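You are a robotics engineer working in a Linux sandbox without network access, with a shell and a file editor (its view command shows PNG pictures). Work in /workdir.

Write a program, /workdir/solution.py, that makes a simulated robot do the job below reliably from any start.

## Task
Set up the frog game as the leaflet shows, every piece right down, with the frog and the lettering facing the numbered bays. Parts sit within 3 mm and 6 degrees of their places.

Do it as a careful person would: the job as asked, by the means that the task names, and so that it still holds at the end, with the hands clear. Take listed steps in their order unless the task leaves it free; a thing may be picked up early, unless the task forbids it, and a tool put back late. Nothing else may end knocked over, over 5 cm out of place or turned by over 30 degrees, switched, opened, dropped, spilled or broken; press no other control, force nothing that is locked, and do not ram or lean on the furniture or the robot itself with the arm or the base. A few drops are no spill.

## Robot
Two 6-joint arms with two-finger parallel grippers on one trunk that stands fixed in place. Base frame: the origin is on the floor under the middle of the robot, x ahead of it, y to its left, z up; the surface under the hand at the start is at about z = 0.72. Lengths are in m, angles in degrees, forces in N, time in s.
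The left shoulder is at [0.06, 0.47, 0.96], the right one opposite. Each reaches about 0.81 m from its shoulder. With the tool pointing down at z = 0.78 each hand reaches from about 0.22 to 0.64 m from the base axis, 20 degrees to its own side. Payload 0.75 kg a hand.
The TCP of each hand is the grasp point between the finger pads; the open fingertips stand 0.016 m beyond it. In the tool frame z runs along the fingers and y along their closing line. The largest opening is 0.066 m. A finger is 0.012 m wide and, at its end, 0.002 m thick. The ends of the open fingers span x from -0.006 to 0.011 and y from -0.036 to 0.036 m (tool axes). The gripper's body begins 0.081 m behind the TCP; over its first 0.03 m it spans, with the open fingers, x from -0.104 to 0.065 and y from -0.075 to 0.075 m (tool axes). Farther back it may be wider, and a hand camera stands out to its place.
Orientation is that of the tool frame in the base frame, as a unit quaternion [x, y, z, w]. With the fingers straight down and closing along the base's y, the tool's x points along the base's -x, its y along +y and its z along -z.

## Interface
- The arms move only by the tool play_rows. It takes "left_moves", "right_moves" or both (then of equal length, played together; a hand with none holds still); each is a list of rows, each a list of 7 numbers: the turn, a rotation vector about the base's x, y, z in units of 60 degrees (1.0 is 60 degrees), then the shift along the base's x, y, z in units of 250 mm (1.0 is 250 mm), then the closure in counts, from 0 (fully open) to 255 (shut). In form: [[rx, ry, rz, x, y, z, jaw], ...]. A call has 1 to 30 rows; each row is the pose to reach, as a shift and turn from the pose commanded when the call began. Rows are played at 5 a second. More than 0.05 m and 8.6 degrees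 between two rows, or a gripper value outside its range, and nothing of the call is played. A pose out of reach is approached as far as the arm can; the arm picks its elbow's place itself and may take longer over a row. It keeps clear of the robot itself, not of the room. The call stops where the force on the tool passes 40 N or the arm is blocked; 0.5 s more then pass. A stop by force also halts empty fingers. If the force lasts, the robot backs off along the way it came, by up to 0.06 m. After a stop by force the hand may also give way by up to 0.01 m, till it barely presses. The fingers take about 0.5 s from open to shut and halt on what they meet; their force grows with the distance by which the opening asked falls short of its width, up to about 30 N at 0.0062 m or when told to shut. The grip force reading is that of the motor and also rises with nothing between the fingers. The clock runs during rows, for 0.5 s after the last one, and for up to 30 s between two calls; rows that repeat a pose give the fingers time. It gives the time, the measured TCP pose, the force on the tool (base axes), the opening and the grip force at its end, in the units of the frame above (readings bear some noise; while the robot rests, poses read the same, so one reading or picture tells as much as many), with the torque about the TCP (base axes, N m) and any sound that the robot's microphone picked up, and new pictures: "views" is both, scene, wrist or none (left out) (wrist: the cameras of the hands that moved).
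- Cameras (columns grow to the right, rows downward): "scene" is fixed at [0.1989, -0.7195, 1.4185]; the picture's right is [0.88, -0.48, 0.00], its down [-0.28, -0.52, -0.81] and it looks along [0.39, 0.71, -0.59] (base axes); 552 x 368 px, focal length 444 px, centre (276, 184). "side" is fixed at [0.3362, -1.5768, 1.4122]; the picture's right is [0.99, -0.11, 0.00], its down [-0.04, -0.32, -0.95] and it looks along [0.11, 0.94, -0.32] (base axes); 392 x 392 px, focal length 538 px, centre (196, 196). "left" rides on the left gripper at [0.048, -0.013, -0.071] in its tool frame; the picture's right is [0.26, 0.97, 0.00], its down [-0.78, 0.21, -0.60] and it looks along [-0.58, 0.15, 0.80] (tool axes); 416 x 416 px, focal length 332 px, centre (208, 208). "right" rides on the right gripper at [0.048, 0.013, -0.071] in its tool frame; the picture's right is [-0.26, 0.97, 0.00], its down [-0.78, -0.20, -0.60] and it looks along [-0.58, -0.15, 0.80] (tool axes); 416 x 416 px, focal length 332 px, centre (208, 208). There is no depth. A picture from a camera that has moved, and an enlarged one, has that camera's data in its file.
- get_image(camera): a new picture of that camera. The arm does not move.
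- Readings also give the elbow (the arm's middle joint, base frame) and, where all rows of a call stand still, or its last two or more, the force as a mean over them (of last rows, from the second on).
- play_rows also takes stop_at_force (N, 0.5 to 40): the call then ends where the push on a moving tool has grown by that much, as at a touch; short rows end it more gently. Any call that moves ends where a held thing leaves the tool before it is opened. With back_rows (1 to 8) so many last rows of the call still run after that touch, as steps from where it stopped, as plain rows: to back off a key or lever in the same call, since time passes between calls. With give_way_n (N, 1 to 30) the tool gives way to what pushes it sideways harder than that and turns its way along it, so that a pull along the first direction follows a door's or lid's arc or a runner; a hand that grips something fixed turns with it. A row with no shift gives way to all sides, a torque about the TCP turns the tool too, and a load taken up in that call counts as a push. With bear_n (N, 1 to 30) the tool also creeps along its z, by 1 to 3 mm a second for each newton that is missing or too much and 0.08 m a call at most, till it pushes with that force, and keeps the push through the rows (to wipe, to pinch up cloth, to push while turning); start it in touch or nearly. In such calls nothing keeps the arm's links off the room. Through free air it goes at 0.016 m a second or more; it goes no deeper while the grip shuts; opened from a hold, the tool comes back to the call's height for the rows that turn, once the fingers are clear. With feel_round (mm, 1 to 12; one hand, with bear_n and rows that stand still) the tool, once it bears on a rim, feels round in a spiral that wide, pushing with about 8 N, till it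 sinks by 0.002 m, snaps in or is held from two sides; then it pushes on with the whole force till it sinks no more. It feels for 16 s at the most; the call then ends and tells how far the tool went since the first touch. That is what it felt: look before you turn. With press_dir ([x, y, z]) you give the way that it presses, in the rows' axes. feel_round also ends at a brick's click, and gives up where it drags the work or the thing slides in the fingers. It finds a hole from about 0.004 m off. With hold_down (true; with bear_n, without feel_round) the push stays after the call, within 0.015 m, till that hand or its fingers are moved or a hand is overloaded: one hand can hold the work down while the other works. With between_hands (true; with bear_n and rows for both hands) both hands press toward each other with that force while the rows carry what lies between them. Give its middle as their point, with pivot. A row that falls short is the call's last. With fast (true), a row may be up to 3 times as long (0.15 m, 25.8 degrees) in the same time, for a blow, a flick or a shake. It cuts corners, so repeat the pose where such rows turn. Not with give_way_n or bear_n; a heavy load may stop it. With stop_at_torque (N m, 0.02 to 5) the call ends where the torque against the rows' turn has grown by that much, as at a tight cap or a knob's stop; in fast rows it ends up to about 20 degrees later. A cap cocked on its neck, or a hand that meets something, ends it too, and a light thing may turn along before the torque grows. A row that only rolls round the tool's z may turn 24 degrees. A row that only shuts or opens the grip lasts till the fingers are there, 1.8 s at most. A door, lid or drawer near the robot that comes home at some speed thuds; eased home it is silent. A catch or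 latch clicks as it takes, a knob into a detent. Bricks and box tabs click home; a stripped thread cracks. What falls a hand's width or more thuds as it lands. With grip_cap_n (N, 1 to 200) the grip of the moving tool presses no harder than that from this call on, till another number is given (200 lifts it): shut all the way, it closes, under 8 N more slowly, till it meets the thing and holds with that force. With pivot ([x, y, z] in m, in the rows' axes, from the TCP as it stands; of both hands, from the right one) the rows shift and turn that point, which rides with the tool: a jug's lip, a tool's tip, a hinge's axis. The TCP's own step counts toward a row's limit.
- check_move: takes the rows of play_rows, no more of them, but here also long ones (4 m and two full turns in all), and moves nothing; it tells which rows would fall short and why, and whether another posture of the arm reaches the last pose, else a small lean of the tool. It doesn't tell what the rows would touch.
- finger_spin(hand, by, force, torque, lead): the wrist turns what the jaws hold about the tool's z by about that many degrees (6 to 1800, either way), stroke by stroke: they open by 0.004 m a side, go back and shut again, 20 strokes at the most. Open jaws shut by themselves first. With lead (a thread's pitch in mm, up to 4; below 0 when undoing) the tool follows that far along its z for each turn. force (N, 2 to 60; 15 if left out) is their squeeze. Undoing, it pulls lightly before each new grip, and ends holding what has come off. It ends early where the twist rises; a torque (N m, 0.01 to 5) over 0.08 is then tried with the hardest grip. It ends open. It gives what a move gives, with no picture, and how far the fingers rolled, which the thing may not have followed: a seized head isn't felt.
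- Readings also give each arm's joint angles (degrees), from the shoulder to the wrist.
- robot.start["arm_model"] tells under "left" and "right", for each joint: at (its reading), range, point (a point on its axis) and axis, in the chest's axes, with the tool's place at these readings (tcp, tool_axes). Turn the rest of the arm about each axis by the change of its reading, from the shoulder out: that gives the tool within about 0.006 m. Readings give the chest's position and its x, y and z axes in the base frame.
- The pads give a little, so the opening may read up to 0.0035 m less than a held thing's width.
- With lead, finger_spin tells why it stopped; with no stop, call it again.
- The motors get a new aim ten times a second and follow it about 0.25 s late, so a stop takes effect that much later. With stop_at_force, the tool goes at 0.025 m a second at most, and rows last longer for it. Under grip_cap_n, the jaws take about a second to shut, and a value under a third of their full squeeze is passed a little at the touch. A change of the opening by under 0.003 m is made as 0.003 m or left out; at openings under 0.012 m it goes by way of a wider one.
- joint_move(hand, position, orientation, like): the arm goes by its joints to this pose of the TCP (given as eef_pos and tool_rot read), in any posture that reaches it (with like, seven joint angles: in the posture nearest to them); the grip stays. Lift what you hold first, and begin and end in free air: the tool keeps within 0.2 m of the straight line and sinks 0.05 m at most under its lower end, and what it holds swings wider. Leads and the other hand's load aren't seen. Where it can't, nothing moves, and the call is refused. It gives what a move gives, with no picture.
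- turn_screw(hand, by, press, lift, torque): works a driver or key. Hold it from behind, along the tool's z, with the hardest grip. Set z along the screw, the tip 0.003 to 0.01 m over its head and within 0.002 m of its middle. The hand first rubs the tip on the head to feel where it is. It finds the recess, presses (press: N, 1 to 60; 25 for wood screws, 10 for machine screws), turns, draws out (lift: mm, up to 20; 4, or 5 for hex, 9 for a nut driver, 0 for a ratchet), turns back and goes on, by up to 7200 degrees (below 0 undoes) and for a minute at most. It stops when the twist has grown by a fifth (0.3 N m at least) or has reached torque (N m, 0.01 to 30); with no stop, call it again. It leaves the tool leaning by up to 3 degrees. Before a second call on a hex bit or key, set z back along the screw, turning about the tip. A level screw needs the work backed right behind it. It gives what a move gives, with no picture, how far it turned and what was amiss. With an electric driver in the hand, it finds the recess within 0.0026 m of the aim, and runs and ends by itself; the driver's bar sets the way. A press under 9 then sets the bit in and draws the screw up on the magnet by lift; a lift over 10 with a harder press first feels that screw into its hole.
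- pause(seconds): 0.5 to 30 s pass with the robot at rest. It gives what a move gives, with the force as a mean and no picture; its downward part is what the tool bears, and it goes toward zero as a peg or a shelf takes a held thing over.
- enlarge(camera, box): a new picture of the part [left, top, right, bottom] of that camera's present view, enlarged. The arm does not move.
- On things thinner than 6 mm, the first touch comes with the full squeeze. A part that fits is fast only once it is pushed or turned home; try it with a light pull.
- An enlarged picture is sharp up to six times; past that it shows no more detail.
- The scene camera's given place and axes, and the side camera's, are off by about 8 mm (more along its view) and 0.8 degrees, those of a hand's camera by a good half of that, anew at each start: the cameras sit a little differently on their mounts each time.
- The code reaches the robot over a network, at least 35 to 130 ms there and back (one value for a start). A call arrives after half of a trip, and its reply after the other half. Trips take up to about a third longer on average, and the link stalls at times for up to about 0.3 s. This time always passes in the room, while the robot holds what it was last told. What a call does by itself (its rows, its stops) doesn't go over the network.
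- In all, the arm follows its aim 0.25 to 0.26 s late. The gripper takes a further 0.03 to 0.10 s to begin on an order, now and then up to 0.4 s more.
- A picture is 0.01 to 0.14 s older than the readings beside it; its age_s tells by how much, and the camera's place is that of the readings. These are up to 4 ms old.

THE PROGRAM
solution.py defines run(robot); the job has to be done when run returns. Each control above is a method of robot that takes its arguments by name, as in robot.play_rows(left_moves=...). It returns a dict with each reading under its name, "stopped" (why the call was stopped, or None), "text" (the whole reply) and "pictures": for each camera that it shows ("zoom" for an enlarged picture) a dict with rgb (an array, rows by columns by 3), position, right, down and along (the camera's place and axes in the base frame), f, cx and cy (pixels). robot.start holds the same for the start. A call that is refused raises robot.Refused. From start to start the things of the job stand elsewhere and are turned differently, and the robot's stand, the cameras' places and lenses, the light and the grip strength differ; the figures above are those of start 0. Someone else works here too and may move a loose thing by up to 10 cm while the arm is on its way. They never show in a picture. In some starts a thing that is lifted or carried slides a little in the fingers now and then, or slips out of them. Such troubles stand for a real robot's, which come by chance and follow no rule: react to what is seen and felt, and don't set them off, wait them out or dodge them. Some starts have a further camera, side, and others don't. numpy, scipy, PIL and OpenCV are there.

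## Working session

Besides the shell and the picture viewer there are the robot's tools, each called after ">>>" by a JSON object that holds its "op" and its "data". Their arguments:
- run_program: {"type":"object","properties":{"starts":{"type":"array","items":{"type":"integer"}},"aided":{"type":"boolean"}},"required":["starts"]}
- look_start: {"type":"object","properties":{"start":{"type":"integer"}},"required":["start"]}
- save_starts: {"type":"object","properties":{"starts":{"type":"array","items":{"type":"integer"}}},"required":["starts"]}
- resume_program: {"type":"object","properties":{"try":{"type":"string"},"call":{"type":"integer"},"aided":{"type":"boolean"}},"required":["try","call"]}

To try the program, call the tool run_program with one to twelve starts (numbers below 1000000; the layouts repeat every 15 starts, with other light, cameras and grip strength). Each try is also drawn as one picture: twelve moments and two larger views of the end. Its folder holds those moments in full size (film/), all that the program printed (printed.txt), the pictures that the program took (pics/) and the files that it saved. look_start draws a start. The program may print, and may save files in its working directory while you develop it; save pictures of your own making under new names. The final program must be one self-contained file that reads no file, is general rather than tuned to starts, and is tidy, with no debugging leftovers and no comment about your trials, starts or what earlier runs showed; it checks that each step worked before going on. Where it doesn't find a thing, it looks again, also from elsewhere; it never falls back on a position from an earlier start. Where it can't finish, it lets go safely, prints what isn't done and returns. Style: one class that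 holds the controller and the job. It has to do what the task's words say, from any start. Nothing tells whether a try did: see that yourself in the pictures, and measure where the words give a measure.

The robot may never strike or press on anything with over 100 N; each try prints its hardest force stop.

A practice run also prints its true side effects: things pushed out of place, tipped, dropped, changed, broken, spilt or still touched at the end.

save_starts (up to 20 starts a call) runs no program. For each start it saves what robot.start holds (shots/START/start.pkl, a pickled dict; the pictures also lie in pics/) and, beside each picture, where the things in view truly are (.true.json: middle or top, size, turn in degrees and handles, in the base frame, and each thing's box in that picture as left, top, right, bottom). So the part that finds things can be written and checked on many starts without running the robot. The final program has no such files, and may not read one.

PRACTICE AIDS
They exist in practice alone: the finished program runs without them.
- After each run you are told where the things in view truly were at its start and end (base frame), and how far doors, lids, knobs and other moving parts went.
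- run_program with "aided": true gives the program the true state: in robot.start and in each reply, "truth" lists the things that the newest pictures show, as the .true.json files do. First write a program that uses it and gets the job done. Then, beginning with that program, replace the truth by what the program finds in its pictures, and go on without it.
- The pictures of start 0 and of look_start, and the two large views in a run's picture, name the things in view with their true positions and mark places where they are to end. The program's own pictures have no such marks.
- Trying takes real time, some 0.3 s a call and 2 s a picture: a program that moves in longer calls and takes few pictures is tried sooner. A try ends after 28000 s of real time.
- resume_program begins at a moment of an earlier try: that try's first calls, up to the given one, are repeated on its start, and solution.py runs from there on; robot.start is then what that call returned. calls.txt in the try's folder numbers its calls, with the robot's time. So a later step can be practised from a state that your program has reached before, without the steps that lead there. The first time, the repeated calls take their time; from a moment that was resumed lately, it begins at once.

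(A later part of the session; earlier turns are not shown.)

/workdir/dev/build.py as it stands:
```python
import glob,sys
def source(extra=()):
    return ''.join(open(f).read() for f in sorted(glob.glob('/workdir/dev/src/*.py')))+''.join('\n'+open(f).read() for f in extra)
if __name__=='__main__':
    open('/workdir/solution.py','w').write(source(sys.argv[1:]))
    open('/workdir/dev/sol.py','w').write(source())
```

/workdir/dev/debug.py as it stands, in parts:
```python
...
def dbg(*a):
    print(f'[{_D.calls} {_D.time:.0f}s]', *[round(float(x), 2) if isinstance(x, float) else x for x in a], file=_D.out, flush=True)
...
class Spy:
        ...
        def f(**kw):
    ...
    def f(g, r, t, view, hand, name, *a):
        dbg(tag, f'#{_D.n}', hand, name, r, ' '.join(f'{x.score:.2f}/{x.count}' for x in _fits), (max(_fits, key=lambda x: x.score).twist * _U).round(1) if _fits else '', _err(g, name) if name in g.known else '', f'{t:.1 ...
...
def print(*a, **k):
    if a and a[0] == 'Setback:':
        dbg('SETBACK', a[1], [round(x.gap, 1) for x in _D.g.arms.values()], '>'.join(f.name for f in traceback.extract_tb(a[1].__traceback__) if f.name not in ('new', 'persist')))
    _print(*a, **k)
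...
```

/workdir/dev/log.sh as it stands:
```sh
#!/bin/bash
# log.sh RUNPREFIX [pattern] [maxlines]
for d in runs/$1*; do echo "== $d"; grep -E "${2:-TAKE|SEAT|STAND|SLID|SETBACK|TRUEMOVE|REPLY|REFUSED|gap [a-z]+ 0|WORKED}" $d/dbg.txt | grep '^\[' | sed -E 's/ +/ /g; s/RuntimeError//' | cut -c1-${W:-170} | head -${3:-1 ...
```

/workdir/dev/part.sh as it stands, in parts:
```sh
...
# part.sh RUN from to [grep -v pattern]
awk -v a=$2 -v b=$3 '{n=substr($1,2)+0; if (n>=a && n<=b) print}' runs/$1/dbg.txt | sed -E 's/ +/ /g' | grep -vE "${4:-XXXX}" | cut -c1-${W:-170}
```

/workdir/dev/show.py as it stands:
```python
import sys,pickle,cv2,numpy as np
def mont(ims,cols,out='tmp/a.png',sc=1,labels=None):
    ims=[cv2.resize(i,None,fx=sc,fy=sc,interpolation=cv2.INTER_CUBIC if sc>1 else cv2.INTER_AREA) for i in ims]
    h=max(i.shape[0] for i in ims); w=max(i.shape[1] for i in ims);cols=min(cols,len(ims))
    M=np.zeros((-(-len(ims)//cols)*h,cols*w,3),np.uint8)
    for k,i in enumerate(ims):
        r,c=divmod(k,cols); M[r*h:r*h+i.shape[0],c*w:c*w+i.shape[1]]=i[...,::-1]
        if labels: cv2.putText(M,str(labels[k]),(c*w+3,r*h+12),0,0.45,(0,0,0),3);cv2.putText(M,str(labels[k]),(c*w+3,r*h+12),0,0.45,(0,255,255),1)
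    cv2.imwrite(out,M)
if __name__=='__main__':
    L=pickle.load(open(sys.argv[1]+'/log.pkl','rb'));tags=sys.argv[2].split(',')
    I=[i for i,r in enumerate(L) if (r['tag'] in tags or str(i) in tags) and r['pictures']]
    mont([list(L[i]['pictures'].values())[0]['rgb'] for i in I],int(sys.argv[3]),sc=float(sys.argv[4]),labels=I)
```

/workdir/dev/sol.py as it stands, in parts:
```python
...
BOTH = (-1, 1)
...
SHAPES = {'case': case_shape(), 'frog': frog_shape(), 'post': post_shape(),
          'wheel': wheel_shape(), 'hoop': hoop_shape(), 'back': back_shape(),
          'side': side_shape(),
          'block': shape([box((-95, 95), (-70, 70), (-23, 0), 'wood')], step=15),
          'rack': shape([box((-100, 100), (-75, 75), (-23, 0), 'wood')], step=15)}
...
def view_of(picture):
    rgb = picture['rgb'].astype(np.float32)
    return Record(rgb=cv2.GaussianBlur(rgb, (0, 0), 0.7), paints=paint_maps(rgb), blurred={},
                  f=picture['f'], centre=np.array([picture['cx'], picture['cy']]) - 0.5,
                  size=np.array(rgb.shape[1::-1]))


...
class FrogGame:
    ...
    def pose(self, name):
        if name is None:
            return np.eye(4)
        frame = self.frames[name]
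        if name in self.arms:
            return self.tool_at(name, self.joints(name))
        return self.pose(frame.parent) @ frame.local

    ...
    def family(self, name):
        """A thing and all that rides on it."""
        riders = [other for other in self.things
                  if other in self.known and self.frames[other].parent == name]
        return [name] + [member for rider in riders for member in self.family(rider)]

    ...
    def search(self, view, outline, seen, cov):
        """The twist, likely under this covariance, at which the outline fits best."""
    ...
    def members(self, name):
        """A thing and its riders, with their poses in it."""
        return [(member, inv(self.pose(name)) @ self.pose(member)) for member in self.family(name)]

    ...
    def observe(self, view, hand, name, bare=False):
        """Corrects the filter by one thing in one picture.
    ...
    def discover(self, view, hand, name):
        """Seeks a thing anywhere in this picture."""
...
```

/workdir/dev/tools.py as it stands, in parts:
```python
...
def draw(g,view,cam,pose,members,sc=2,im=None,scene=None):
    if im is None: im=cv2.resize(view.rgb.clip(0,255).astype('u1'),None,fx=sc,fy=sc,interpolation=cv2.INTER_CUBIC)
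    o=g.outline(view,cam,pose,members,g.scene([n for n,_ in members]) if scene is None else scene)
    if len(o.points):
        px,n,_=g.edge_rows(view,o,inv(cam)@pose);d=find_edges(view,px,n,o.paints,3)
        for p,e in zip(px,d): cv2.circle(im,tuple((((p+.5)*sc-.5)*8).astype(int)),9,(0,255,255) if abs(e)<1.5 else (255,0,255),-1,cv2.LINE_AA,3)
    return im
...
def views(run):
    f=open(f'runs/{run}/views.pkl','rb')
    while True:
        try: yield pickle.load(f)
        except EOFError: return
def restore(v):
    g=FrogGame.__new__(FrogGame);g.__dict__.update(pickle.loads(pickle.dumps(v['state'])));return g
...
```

```bash
cd /workdir; ls runs/043_start314; for s in 314 316; do grep -E "SLID|SETBACK" runs/043_start$s/dbg.txt | sed -E 's/ +/ /g' | cut -c1-160 | tail -12; echo; done;  W=160 dev/log.sh 043_start313 'TRUEMOVE|TAKE' 12
```

```text
calls.txt
dbg.txt
film
film.png
pics
printed.txt
solution.py
states.pkl
views.pkl
[45 119s] SLIDE left case case w 39 at [-77.54 10.18 2.8 ] (508.9,63.8,782.1 y-97.9) -> (351.7,62.1,782.1 y-73.2)
[61 163s] SLID (351.4,73.1,782.0 y-72.5)
[63 167s] SLIDE right case case w 54 at [113. 43.45 2.8 ] (351.4,73.1,782.0 y-72.5) -> (321.9,36.9,782.0 y-83.8)
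[76 200s] SLID (323.0,29.6,782.0 y-84.7)
[314 795s] SLIDE left case case w 46 at [-117. -23.45 2.8 ] (322.6,28.7,781.9 y-84.4) -> (313.7,126.2,781.9 y-88.8)
[330 843s] SLID (301.5,126.2,782.0 y-92.2)
[399 1007s] SLIDE left case case w 46 at [-117. -25. 3.] (301.1,125.7,781.9 y-92.4) -> (462.3,75.7,781.9 y-132.3)
[414 1050s] SLID (470.4,76.7,782.0 y-135.4)
[417 1056s] SLIDE left case case w 46 at [117. -25. 3.] (470.2,76.7,782.0 y-135.4) -> (514.7,84.6,782.0 y-130.8)
[431 1086s] SLID (515.8,80.7,782.0 y-130.0)

[420 1028s] SLIDE left rack rack w 0 at [-28.2 -93.6 15.31] (504.6,388.1,743.0 y-77.5) -> (619.5,374.3,743.0 y-87.4)
[427 1044s] SETBACK the rack is not where it was [0.0, 65.5] tidy_up>slide>close_in>confirm
[433 1056s] SLIDE left rack rack w 0 at [-113.52 -60. 19.8 ] (505.2,391.4,743.1 y-77.4) -> (577.6,301.3,743.1 y-68.2)
[440 1072s] SETBACK the rack is not where it was [0.0, 65.5] tidy_up>slide>close_in>confirm
[446 1084s] SLIDE left rack rack w 0 at [-111.94 -41.36 15.31] (504.3,390.6,743.1 y-77.6) -> (576.5,300.1,743.1 y-68.7)
[460 1116s] SLID (549.6,282.2,743.0 y-65.5)
[463 1120s] SLIDE left rack rack w 0 at [-58.64 -86.94 15.31] (548.9,282.3,742.9 y-65.3) -> (662.1,296.4,742.9 y-76.8)
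[478 1158s] SLID (664.7,316.7,743.0 y-70.2)
[481 1164s] SLIDE right case case w 46 at [-117. -25. 3.] (321.3,113.0,781.9 y88.2) -> (445.3,-53.0,781.9 y104.2)
[496 1207s] SLID (440.6,-46.9,782.0 y105.3)
[499 1212s] SLIDE left case case w 46 at [117. -25. 3.] (440.8,-46.8,782.0 y105.3) -> (479.0,-30.8,782.0 y95.8)
[514 1251s] SLID (480.3,-29.6,782.0 y92.5)

== runs/043_start313
[60 160s] TRUEMOVE case [495. -62. 751.] [417. -99. 751.] 17.0 0
[65 169s] TAKE right frog w 41 cost 0.16 z [ 0.17 -0. -0.98] (531.3,-426.0,743.2 y-91.1)
[98 245s] TAKE right post 2 w 8 cost 0.0 z [ 0. -0. -1.] (527.3,-350.9,743.0 y-0.9)
[133 334s] TAKE right post 1 w 8 cost 0.0 z [ 0. -0. -1.] (528.0,-301.4,742.9 y-0.9)
[167 417s] TAKE right wheel w 2.3 cost 4.16 z [ 0.5 0.52 -0.7 ] (709.5,-330.8,734.9 y-29.7)
[199 490s] TAKE right hoop 2 w 6 cost 0.16 z [ 0. 0.17 -0.98] (446.8,-415.1,743.0 y-90.8)
[231 564s] TAKE right hoop 1 w 6 cost 0.0 z [ 0. -0. -1.] (446.9,-325.1,743.0 y-90.8)
[263 644s] TAKE left back board w 9 cost 0.64 z [-0.07 -0.34 -0.94] (444.1,246.7,742.9 y-101.5)
[319 786s] TRUEMOVE case [417. -99. 751.] [413. -33. 751.] 32.0 0
[321 789s] TAKE left side board 2 w 9 cost 0.89 z [ 0.07 0.33 -0.94] (389.5,257.6,742.9 y-101.6)
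[358 881s] TAKE left side board 1 w 9 cost 1.69 z [ 0.1 0.49 -0.87] (335.9,268.8,742.9 y-101.5)
[406 1003s] TRUEMOVE case [413. -33. 751.] [ 455. -108. 751.] 44.0 0
```

```bash
cd /workdir && grep -E "rack (False|None)" runs/043_start3*/dbg.txt | sed -E 's/ +/ /g' | cut -c1-160; N=$(grep -E "rack False" runs/043_start316/dbg.txt | grep obs | sed -E 's/.*#([0-9]+).*/\1:=rack/' | head -4 | tr '\n' ' '); SC=.9 COLS=4 python3 dev/view.py 043_start316 $N | tail -4
```

```text
runs/043_start312/dbg.txt:[32 88s] DISCOVER #12 right rack False 0.37/60.0 0.35/82.0 0.35/82.0 0.16/47.0 0.20/41.0 [-0. 0. -9.9 0. 1.7 -0. ] 0.5s
runs/043_start312/dbg.txt:[34 94s] DISCOVER #13 right rack False 0.17/225.0 0.07/243.2 0.07/257.6 0.06/255.2 0.06/246.4 [ 0. -0. 3.7 -2.1 7.3 -0.1] 0.9s
runs/043_start315/dbg.txt:[32 92s] DISCOVER #12 right rack False 0.05/199.8 0.08/258.0 0.06/256.8 0.06/260.0 0.06/256.0 [ 0.2 -0. -5.2 -5.7 -6.8 0.1] 1.3s
runs/043_start315/dbg.txt:[34 100s] DISCOVER #13 right rack False 0.23/135.0 0.05/251.2 0.06/118.4 0.04/256.2 0.04/207.8 [ 0. -0. -3.4 -2.5 7.2 -0. ] 1.1s
runs/043_start315/dbg.txt:[299 732s] obs #97 left rack None 0.51/46.0 0.52/45.0 [-0.2 0. 0.1 -0.7 -0.7 -0.1] err [ 0.4 -4.3 0.4] yaw 0.1 tilt 0 0.1s
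runs/043_start319/dbg.txt:[35 100s] DISCOVER #12 right rack False 0.08/260.0 0.14/260.0 0.11/260.0 0.08/258.4 0.06/257.6 [ 0. -0. 8.8 0. -13.8 0.1] 0.9s
runs/043_start319/dbg.txt:[37 106s] DISCOVER #13 right rack False 0.14/219.6 0.14/223.0 0.05/260.0 0.06/260.0 0.07/259.2 [ 0. -0. 4.3 -14.3 -5.4 -0.3] 1.5s
runs/043_start321/dbg.txt:[448 1124s] obs #142 left rack None 0.84/18.0 [ 0. 0. -0.1 0. 1.4 0.3] err [-3.4 1.8 0.7] yaw -0.1 tilt 0 0.0s
runs/043_start321/dbg.txt:[456 1145s] obs #143 left rack False 0.05/20.2 0.05/20.2 [ 0. 0. -0. 0. 0.1 0. ] err [21.6 27.6 0.5] yaw 22.2 tilt 0 0.1s
runs/043_start323/dbg.txt:[34 93s] DISCOVER #12 right rack False 0.07/242.0 0.07/234.8 0.23/159.8 0.18/198.2 0.21/142.8 [ 0. -0. -4.8 -2.8 -2.1 0. ] 1.4s
runs/043_start323/dbg.txt:[36 101s] DISCOVER #13 right rack False 0.30/79.0 0.06/121.0 0.03/125.0 0.26/79.0 0.14/103.0 [-0. -0. -0.3 8.2 -3.9 0.3] 1.3s
runs/043_start324/dbg.txt:[33 94s] DISCOVER #12 right rack False 0.11/154.0 0.10/207.0 0.06/259.2 0.11/162.0 0.06/260.0 [-0. 0. -4.4 10.1 4.2 0.2] 1.4s
runs/043_start324/dbg.txt:[35 102s] DISCOVER #13 right rack False 0.17/121.0 0.06/259.2 0.06/258.4 0.04/260.0 0.06/260.0 [ 0. -0. -4.3 -0.5 12.3 -0.6] 1.5s
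runs/043_start324/dbg.txt:[237 589s] obs #72 right rack None 0.00/0 [0. 0. 0. 0. 0. 0.] err [-1.6 3.1 0.4] yaw -0.1 tilt 0 0.0s
runs/043_start325/dbg.txt:[33 89s] DISCOVER #12 right rack False 0.25/181.2 0.25/180.2 0.06/228.0 0.08/235.0 0.06/189.0 [-0. 0. 2. -5.6 3.7 0. ] 1.4s
runs/043_start325/dbg.txt:[35 96s] DISCOVER #13 right rack False 0.16/104.0 0.03/89.2 0.17/110.0 0.07/106.0 0.04/201.0 [ 0.1 -0.1 -9.6 10.6 10.4 -0.9] 0.9sTraceback (most recent call last):
  File "/workdir/dev/view.py", line 20, in <module>
    mont(ims,int(os.environ.get('COLS',4)),labels=[a[0] for a in A])
    ~~~~^^^^^^^^^^^^^^^^^^^^^^^^^^^^^^^^^^^^^^^^^^^^^^^^^^^^^^^^^^^^
  File "/workdir/dev/show.py", line 4, in mont
    h=max(i.shape[0] for i in ims); w=max(i.shape[1] for i in ims);cols=min(cols,len(ims))
ValueError: max() iterable argument is empty
```

View /workdir/tmp/a.png

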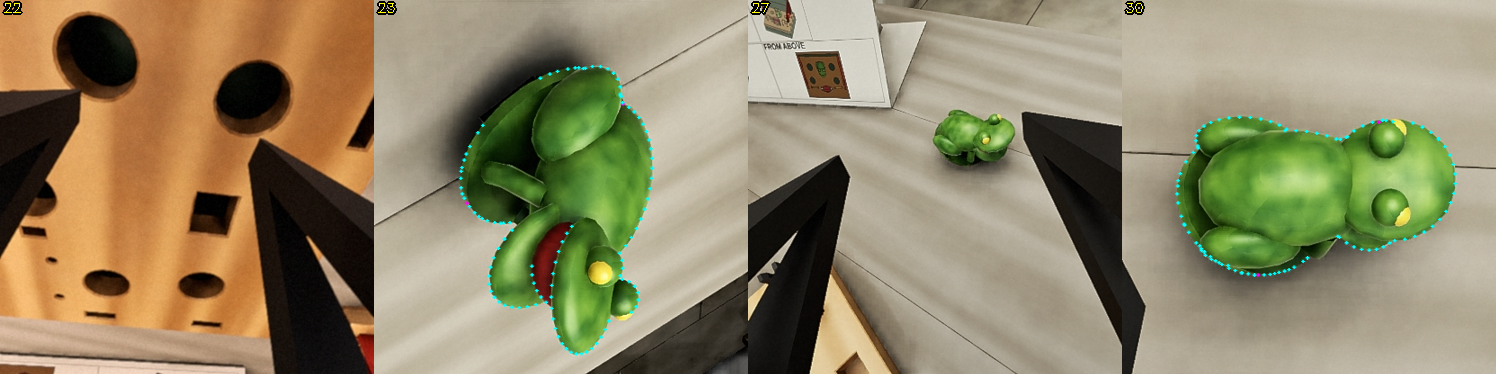

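```bash
cd /workdir && awk -F'[][ ]' '$2>=400 && $2<=450' runs/043_start316/dbg.txt | grep -E "obs|SETB|SLID" | sed -E 's/ +/ /g' | cut -c1-170; N=$(awk -F'[][ ]' '$2>=408 && $2<=441' runs/043_start316/dbg.txt | grep obs | sed -E 's/.*#([0-9]+).*/\1:rack/' | head -8 | tr '\n' ' '); SC=.8 COLS=4 python3 dev/view.py 043_start316 $N | tail -1
```

```text
[400 984s] obs #133 left case True 0.90/48.0 [ 0. -0.1 0.1 -0. -0.1 -0.6] err [ 0.4 2.9 -0.1] yaw 0.2 tilt 0 0.0s
[400 984s] obs #133 left side board 2 True 0.79/31.0 [ 0.9 0. 0.3 0.3 0.5 -0.5] err [-1. 3.1 -0.4] yaw 0.3 tilt 1 0.0s
[404 998s] obs #134 right case True 0.96/62.0 [-0. -0. 0. 0.4 -0.4 0.1] err [ 0.6 3.1 -0.1] yaw 0.2 tilt 0 0.1s
[404 998s] obs #134 right side board 2 True 0.83/77.0 [-0.3 0.5 -0.3 0. -0.5 0.3] err [-0.7 3.2 -0. ] yaw -0.1 tilt 0 0.0s
[405 998s] obs #135 left case True 0.94/40.0 [ 0. -0.1 -0.1 0.1 0.3 -0.3] err [ 0.5 3. -0.1] yaw 0.2 tilt 0 0.0s
[405 998s] obs #135 left side board 2 True 0.88/32.0 [ 0.3 -0.1 0.1 0. 0.2 -0.2] err [-0.7 3.2 0. ] yaw -0.1 tilt 0 0.0s
[409 1005s] obs #136 right case True 0.96/67.0 [ 0. 0. 0. -0.3 0.2 -0.2] err [ 0.5 2.9 -0.1] yaw 0.2 tilt 0 0.0s
[409 1005s] obs #136 right side board 2 True 0.94/78.0 [-0.5 0.6 -0.7 0.6 -0.1 -0.2] err [-0.8 3.2 -0.4] yaw -0.3 tilt 0 0.0s
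[410 1005s] obs #137 left case True 0.94/47.0 [ 0. -0. -0. 0.2 0.1 0. ] err [ 0.4 3. -0.1] yaw 0.2 tilt 0 0.0s
[410 1005s] obs #137 left side board 2 True 0.84/75.0 [ 0.5 -0.3 0.5 0. 0.4 0.3] err [-0.7 3.1 -0.2] yaw 0.1 tilt 0 0.0s
[413 1010s] obs #138 left rack True 0.98/118.2 [ 0. -0.1 -0. -0.7 -0.4 -0.7] err [-2.3 5.3 0.6] yaw 0.4 tilt 0 0.0s
[413 1010s] SLIDE left rack rack w 0 at [-113.52 -60. 19.8 ] (503.7,390.3,743.1 y-77.6) -> (576.0,299.8,743.1 y-68.7)
[417 1023s] obs #139 left rack True 0.68/52.0 0.92/53.0 [-0. 0. 0. 21. -0. -0.2] err [ 2.2 -15.2 0.6] yaw 0.4 tilt 0 0.1s
[417 1023s] SETBACK the rack is not where it was [0.0, 65.5] tidy_up>slide>close_in>confirm
[420 1028s] obs #140 left rack True 0.49/91.0 0.93/81.0 [ 0.1 0.3 0.1 -18.8 0.5 -0.6] err [-1.4 3.1 0.5] yaw 0.5 tilt 0 0.1s
[420 1028s] SLIDE left rack rack w 0 at [-28.2 -93.6 15.31] (504.6,388.1,743.0 y-77.5) -> (619.5,374.3,743.0 y-87.4)
[425 1041s] obs #141 left rack True 0.62/46.0 0.80/46.0 [ -0.2 -0.1 -1.5 -10.1 4.3 -1. ] err [-1.3 5.8 0.6] yaw 0.5 tilt 0 0.1s
[427 1044s] obs #142 left rack True 0.52/41.0 0.92/42.0 [-0.2 -0. 0.2 -8.9 5.8 -1.1] err [ 2.2 15.2 0.6] yaw 0.7 tilt 0 0.1s
[427 1044s] SETBACK the rack is not where it was [0.0, 65.5] tidy_up>slide>close_in>confirm
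[433 1056s] obs #143 left rack True 0.93/95.4 [-0.3 -0. -0.1 7.7 -4.8 -1.3] err [-0.8 6.4 0.6] yaw 0.6 tilt 0 0.0s
[433 1056s] SLIDE left rack rack w 0 at [-113.52 -60. 19.8 ] (505.2,391.4,743.1 y-77.4) -> (577.6,301.3,743.1 y-68.2)
[438 1069s] obs #144 left rack True 0.72/48.0 0.70/48.0 [-0.1 -0.1 -0.2 5.6 -1.6 -0.1] err [-0.6 2.9 0.6] yaw 0.7 tilt 0 0.1s
[440 1072s] obs #145 left rack True 0.57/40.0 1.00/39.0 [-0. 0. -0.3 18.7 -0.4 -0. ] err [ 3.1 -15.3 0.6] yaw 0.4 tilt 0 0.1s
[440 1072s] SETBACK the rack is not where it was [0.0, 65.5] tidy_up>slide>close_in>confirm
[446 1084s] obs #146 left rack True 0.55/95.0 0.97/85.2 [ 0.1 -0. -0. -21.5 -0.2 -0.2] err [-1.7 5.6 0.6] yaw 0.4 tilt 0 0.1s
[446 1084s] SLIDE left rack rack w 0 at [-111.94 -41.36 15.31] (504.3,390.6,743.1 y-77.6) -> (576.5,300.1,743.1 y-68.7)
[450 1092s] obs #147 left rack True 0.83/57.0 [ 0. 0.2 -0.2 5.3 -0.8 -1. ] err [-0.9 1.6 0.6] yaw 0.3 tilt 0 0.0s
141 rack True
```

View /workdir/tmp/a.png

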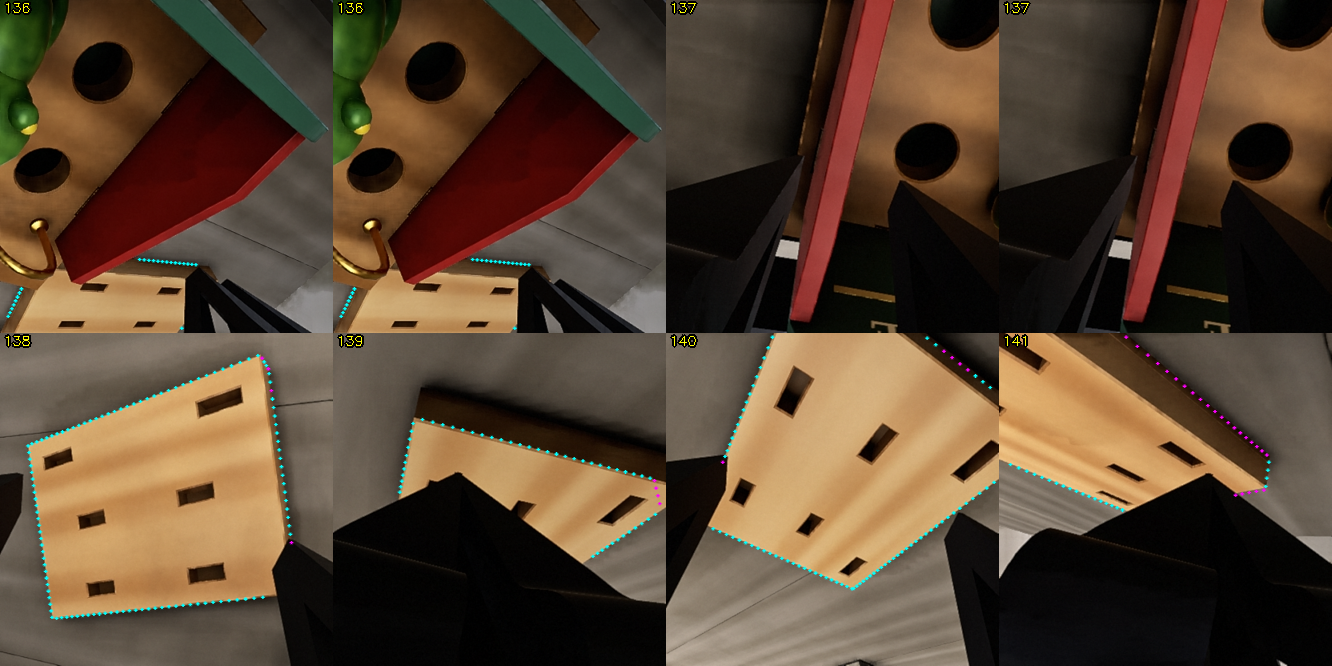

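```bash
cd /workdir && sed -n 110,204p dev/src/45_look.py; cat dev/replay.py
```

```text
        view.decoys = 1.0 * (binary_dilation(alike, iterations=2) | binary_dilation(owner == hand, iterations=6))
        view.depths = np.minimum(depth, 720) * ~binary_dilation(paint == 'hole') * (1 - view.decoys)

    def is_plausible(self, view, camera, name, pose):
        """Whether a part found there rests on something, and is neither its twin nor a decoy."""
        form = SHAPES[kind(name)]
        skin = apply(pose, form.skin)
        twins = [self.pose(other) for other in self.known - {name} if kind(other) == kind(name)]
        return (abs(self.clearance(skin, self.obstacles([name, *self.arms]))) < 12
                and all(norm(apply(twin, form.centre) - apply(pose, form.centre)) > 18 for twin in twins)
                and sample(view.decoys, project(view, apply(inv(camera), skin))[None] / COARSE).mean() < 0.5)

    def last_seen(self, name):
        return self.lost.get(name, self.pose(name)[:3, 3])

    def guesses(self, view, camera, members):
        """What a thing may rest on, its pose there, how uncertain that is and how likely."""
        name = members[0][0]
        form = SHAPES[kind(name)]
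        last, size = self.last_seen(name), form.half.max()
        supports, stray = [None], last.any() and name in SEATS
        if stray:
            supports += [base for base in BASES if self.overhang(last, base) < 60 + size]
            for base, seat in self.free_sockets(name):
                if norm((apply(self.pose(base), seat[:3, 3]) - last)[:2]) < 70:
                    yield base, shift(z=3) @ self.pose(base) @ seat, spread(3, (1.5, 1.5, 4)), 1
        standing = spread((0.05, 0.05, 5), (8, 8, 5 if name == 'frog' else 0.2))
        ways = [(stance, standing if stance[2, 2] > 0.99 else spread((3, 3, 5), (8, 8, 1)), 1)
                for stance in STANCES[kind(name)][:None if stray else 1]]
        ways += [(stance, spread((10, 10, 6), (8, 8, size / 10)), 0.9) for stance in LEANINGS[kind(name)] if stray]
        for (stance, sway, odds), base in product(ways, supports):
            poses = self.likely_poses(view, camera, members, base, stance, 2 if odds < 1 else 7 if stray else 4)
            poses = [pose for pose in poses if not base or self.overhang(apply(pose, form.centre), base) < 10]
            for pose in poses[:5 if odds == 1 else 3]:
                yield base, pose, sway, odds

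    def overhang(self, point, base):
        """How far a point lies outside a base, seen from above."""
        return box_distance(apply(inv(self.pose(base)), point)[..., :2], SHAPES[base].half[:2])

    def likely_poses(self, view, camera, members, base, stance, places):
        """Slides and turns an outline over a plan of the picture; gives its best poses."""
        form = SHAPES[kind(members[0][0])]
        paints = {'hole', *(solid.paint for name, _ in members for solid in SHAPES[kind(name)].solids)}
        stance = shift(z=self.pose(base)[2, 3] if base else TABLE) @ stance
        height, cell, rim_cells = apply(stance, form.centre)[2], 4, int(form.half.max() / 4) + 5
        height = stance[2, 3] if form.holes else height
        grid = np.mgrid[-200:1300:cell, -1000:1000:cell, :1][..., 0].transpose(1, 2, 0) + [0, 0, height]
        pixels = project(view, apply(inv(camera), grid))
        shown = ((pixels > 0) & (pixels < view.size)).all(2) & (sample(view.decoys, pixels / COARSE) < 0.5)
        plans = {paint: np.where(shown, cv2.GaussianBlur(sample(image, pixels), (0, 0), 1), np.nan)
                 for paint, image in view.paints.items() if paint in paints}
        if form.paint == 'brass':
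            # A wire leaves only a faint trace in the plan.
            plans['brass'] = np.minimum(8 * white_tophat(np.nan_to_num(plans['brass']), 6), 0.6)
        plan = np.nan_to_num([plans[SHAPES[kind(name)].paint] for name, _ in members]).max(0)
        plan *= sample(view.depths, pixels / COARSE) > norm(grid - camera[:3, 3], axis=2)
        radius = form.half[:2].mean() / cell
        patch = cv2.GaussianBlur(plan, (0, 0), 0.6 * radius) - cv2.GaussianBlur(plan, (0, 0), 1.5 * radius)
        patch *= self.overhang(grid, base) < 15 if base else (np.abs(grid[..., :2] - [520, 0]) < [400, 620]).all(2)
        size, trials = 2 * rim_cells + 1, []
        for _ in range(places):
            peak = np.array(np.unravel_index(patch.argmax(), patch.shape))
            if patch.max() < 0.04:
                break
            cv2.circle(patch, peak[::-1].tolist(), rim_cells, 0, -1)
            for coarse in range(0, 360, 30):
                spot = upright(*grid[tuple(peak)][:2], 0, coarse)
                outline = self.outline(view, camera, spot @ stance, members, [], 140)
                best = []
                for fine in range(-12, 13, 6) if len(outline.points) > 20 else ():
                    pose, corners = spot @ turn('z', fine) @ stance, []
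                    for aside in (-4, 6):
                        rays = apply(pose, outline.points + aside * outline.normals) - camera[:3, 3]
                        flat = camera[:3, 3] + rays * (height - camera[2, 3]) / rays[:, 2:]
                        corners.append(np.clip(np.round((flat - grid[0, 0])[:, :2] / cell) - rim_cells,
                                               0, np.array(patch.shape) - size).astype(int))
                    steps = np.array([plans[paint][a:a + size, b:b + size] - plans[paint][c:c + size, d:d + size]
                                      for paint, (a, b), (c, d) in zip(outline.paints, *corners)])
                    merit = np.nan_to_num(steps.clip(-0.1, 0.3)).mean(0) * min(1, outline.share / 0.7)
                    offset = np.array(np.unravel_index(merit.argmax(), merit.shape)) - rim_cells
                    best.append((merit.max(), shift(*offset * cell) @ pose))
                trials += sorted(best, key=lambda trial: -trial[0])[:1]
        return [pose for _, pose in sorted(trials, key=lambda trial: -trial[0])]

    def picture(self, hand, points=None):
        """A picture from a hand's camera, enlarged to just hold the points."""
        lens = self.arms[hand].lens
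        if points is not None:
            pixels = project(lens, apply(inv(self.pose(hand + ' camera')), points))
            low, high = np.clip([pixels.min(0), pixels.max(0)], 0, lens.size)
            half = np.maximum(((high - low) / lens.size).max() * 0.5 + 0.08, 0.17) * lens.size
            if half[0] < 0.42 * lens.size[0]:
                middle = np.clip((low + high) / 2, half, lens.size - half)
                corners = np.r_[middle - half, middle + half].tolist()
# replay.py RUNPREFIX [-v]: replays the looks of each seating and compares part-vs-case with the truth
from tools import *
import re,glob,collections
TN={'frog':'iron'};R=collections.defaultdict(list);verbose='-v' in sys.argv
def rel(g,name,truth):
    T=[t for t in truth if TN.get(kind(name),kind(name)) in t['name']];C=[t for t in truth if 'game case' in t['name']]
    if not T or not C:return None
    c=apply(g.pose(name),SHAPES[kind(name)].centre);t=min(T,key=lambda t:norm(np.array(t['centre'])*1000-c))
    K=g.pose('case');return apply(inv(K),c)-apply(inv(upright(*np.array(C[0]['centre'])*1000+[0,0,31],C[0]['yaw'])),np.array(t['centre'])*1000)
for d in sorted(glob.glob('runs/'+sys.argv[1]+'*')):
    eps=[];cur=None
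    for l in open(d+'/dbg.txt'):
        m=re.search(r'\] SEAT (\w+) (.*) case \(',l)
        if m:cur=(m[1],m[2],[]);eps.append(cur) if not eps or eps[-1][1]!=m[2] else 0
        elif 'WORKED' in l or 'SETBACK' in l:cur=None
        m=re.search(r'obs #(\d+)',l)
        if m and cur and int(m[1]) not in cur[2]:cur[2].append(int(m[1]))
    need={n for e in eps for n in e[2]};V={v['n']:v for v in views(d[5:]) if v['n'] in need}
    for hand,name,ns in eps:
        if len(ns)<3:continue
        g=restore(V[ns[0]]);log_=[]
        for i,n in enumerate(ns):
            v=V[n];A=v['state']['arms'];r={}
            for h,a in A.items():r|={h+'_joint angles':np.insert(a.read,2,0),h+'_eef_pos':(links(h,a.read)[-1][:3,3]+SHOULDER[h])/1000,h+'_finger_gap':a.gap/1000,h+'_ft_force':a.force}
            g.take_readings(r);view=view_of(v['pic'])
            if i==len(ns)-2:g.loosen(name,g.slack(name)/100)
            a=g.observe(view,v['cam'],'case');b=g.observe(view,v['cam'],name);e=rel(g,name,v['truth'])
            M=g.relative(name,'case');sd=np.sqrt(np.linalg.eigvalsh((M@g.cov@M.T)[3:,3:])[-1])
            log_.append(f"#{n}{str(a)[0]}{str(b)[0]} {sd:.1f} {e.round(1) if e is not None else ''}")
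            if e is not None:last=e
        R[kind(name)].append(last)
        if verbose or norm(last[:2])>2.2:print(d[-3:],name,re.sub(' +',' ',' '.join(log_)))
for k,E in R.items():E=np.array(E);print(k,len(E),'mean',E.mean(0),'sd',E.std(0),'max',norm((E-E.mean(0))[:,:2],axis=1).max().round(1))
```

```bash
cd /workdir && cat > tmp/t.py <<'EOF'
import sys;sys.path.insert(0,'dev')
from tools import *
import re,glob
from multiprocessing import Pool
H={'rack':[(x*s,y,w,4.9) for x,y,w in((70,55,14.4),(45,0,12.4),(45,-55,12.4)) for s in BOTH],
   'block':[(55,40,16.4,12.4),(-70,35,4.4,7.4),(-20,35,4.4,7.4)]+[(x,-45,3.4) for x in(-67,-23,23,67)]}
def one(d):
    ev={}
    for l in open(d+'/dbg.txt'):
        m=re.search(r'(obs|DISCOVER) #(\d+) \w+ (rack|block) (\w+)',l)
        if m: ev[int(m[2]),m[3]]=m[1]
    out=[];ims=[]
    for v in views(d[5:]):
        for n in H:
            if (v['n'],n) not in ev: continue
            row=[]
            for holes in ((),H[n]):
                SHAPES[n].holes=holes;g=restore(v);view=view_of(v['pic']);fits=[];al=g.align
                g.align=lambda *a:(fits.append(al(*a)),fits[-1])[1]
                if n not in g.known and ev[v['n'],n]=='obs':break
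                r=(g.observe if ev[v['n'],n]=='obs' else g.discover)(view,v['cam'],n)
                T=[t for t in v['truth'] if n in t['name']]
                e=norm(g.pose(n)[:2,3]-np.array(T[0]['centre'][:2])*1000) if T and r else np.nan
                row.append((r,round(max([f.score for f in fits]+[0]),2),round(float(e),1)))
            if len(row)==2: out.append((d[-3:],v['n'],n,ev[v['n'],n],len(g.family(n)),*row))
            if n=='block' and r and len(g.family(n))<4: ims.append(draw(g,view,g.pose(v['cam']+' camera'),g.pose(n),g.members(n),1))
    return out,ims
if __name__=='__main__':
    Q=Pool(2).map(one,sorted(glob.glob('runs/043*')));R=sum((q[0] for q in Q),[])
    for n in H:
        for k in('obs','DISCOVER'):
            S=[r for r in R if r[2]==n and r[3]==k]
            print(n,k,len(S),[(sum(r[i][0] is True for r in S),np.mean([r[i][1] for r in S if r[i][0]]).round(2),np.nanmean([r[i][2] for r in S]).round(1),np.nanmax([r[i][2] for r in S])) for i in(5,6)])
    for r in R:
        if r[5][0]!=r[6][0] or abs(r[5][2]-r[6][2])>3:print(r)
    mont(sum((q[1][-1:] for q in Q),[])[:8],4)
EOF
OMP_NUM_THREADS=1 python3 tmp/t.py | sed 's/np.float64//g' | cut -c1-170 | head -40
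```

```text
rack obs 169 [(165, (0.86), (5.0), (15.6)), (168, (0.83), (4.8), (9.7))]
rack DISCOVER 24 [(12, (0.91), (4.7), (9.5)), (13, (0.9), (4.7), (9.8))]
block obs 190 [(188, (0.86), (4.4), (9.8)), (189, (0.84), (4.4), (9.8))]
block DISCOVER 18 [(12, (0.83), (4.0), (8.5)), (12, (0.83), (4.0), (8.5))]
('312', 12, 'rack', 'DISCOVER', 4, (False, (0.35), nan), (True, (0.82), nan))
('315', 97, 'rack', 'obs', 4, (None, (0.52), nan), (True, (0.56), 4.3))
('316', 139, 'rack', 'obs', 1, (True, (0.92), 15.3), (True, (0.83), 5.8))
('316', 142, 'rack', 'obs', 1, (True, (0.92), 15.3), (True, (0.71), 5.6))
('316', 145, 'rack', 'obs', 1, (True, (1.0), 15.6), (True, (0.58), 2.8))
('316', 147, 'rack', 'obs', 1, (True, (0.83), 1.8), (True, (0.85), 5.7))
('316', 148, 'rack', 'obs', 1, (True, (0.79), 1.4), (True, (0.82), 6.1))
('316', 149, 'rack', 'obs', 1, (True, (0.85), 2.0), (True, (0.78), 5.9))
('316', 150, 'rack', 'obs', 1, (True, (0.94), 1.6), (True, (0.82), 5.8))
('316', 153, 'rack', 'obs', 1, (True, (0.84), 9.2), (True, (0.76), 6.0))
('321', 142, 'rack', 'obs', 1, (None, (0.84), nan), (True, (0.83), 3.9))
('321', 143, 'rack', 'obs', 1, (False, (0.05), nan), (True, (0.82), 4.0))
('323', 177, 'block', 'obs', 1, (None, (0.46), nan), (True, (0.95), 5.3))
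```

View /workdir/tmp/a.png

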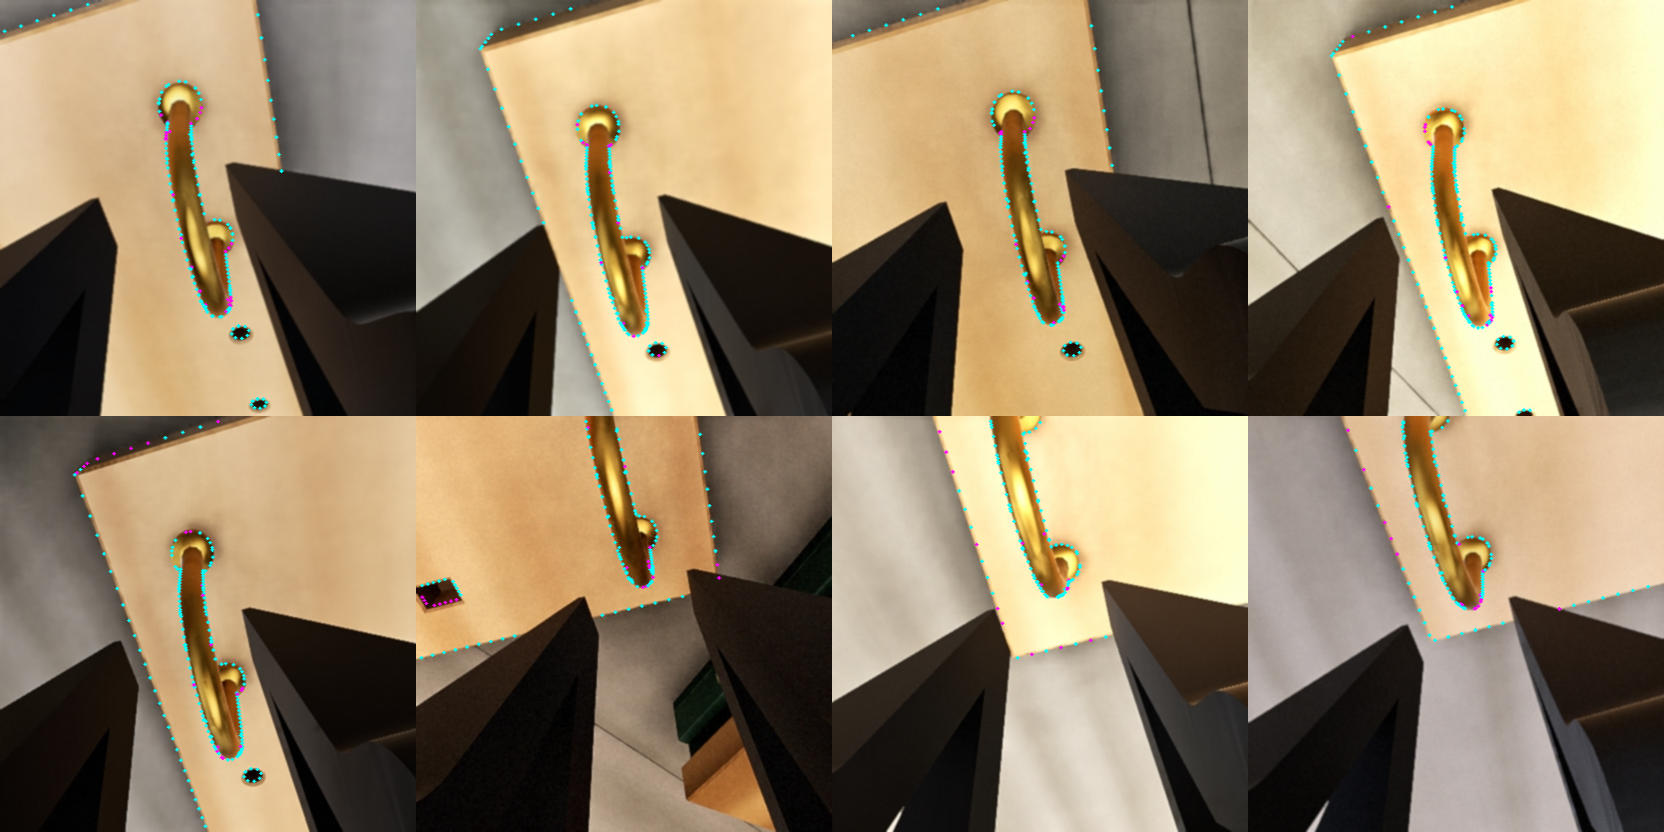

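```bash
cd /workdir && cat > tmp/t2.py <<'EOF'
import sys;sys.path.insert(0,'dev');sys.path.insert(0,'tmp')
from t import *
for n in H:SHAPES[n].holes=H[n]
ims=[]
for v in views('043_start312'):
    if v['n']==12:
        g=restore(v);view=view_of(v['pic']);fits=[];al=g.align
        g.align=lambda *a:(fits.append(al(*a)),fits[-1])[1]
        print(g.discover(view,v['cam'],'rack'),g.pose('rack')[:3,3],[(round(f.score,2),round(f.share,2),f.count) for f in fits])
        ims.append(draw(g,view,g.pose(v['cam']+' camera'),g.pose('rack'),g.members('rack'),1))
for v in views('043_start323'):
    if v['n'] in(174,175,177):
        g=restore(v);view=view_of(v['pic']);print(g.observe(view,v['cam'],'block'));ims.append(draw(g,view,g.pose(v['cam']+' camera'),g.pose('block'),g.members('block'),1))
mont(ims,4)
EOF
OMP_NUM_THREADS=1 python3 tmp/t2.py | sed 's/np.float64//g'
```

```text
True [514.66 394.04 742.94] [((0.81), (1.0), (260.0)), ((0.81), (1.0), (260.0)), ((0.36), (1.0), (260.0)), ((0.36), (1.0), (260.0)), ((0.14), (1.0), (259.2)), ((0.82), (1.0), (260.0))]
True
True
True
```

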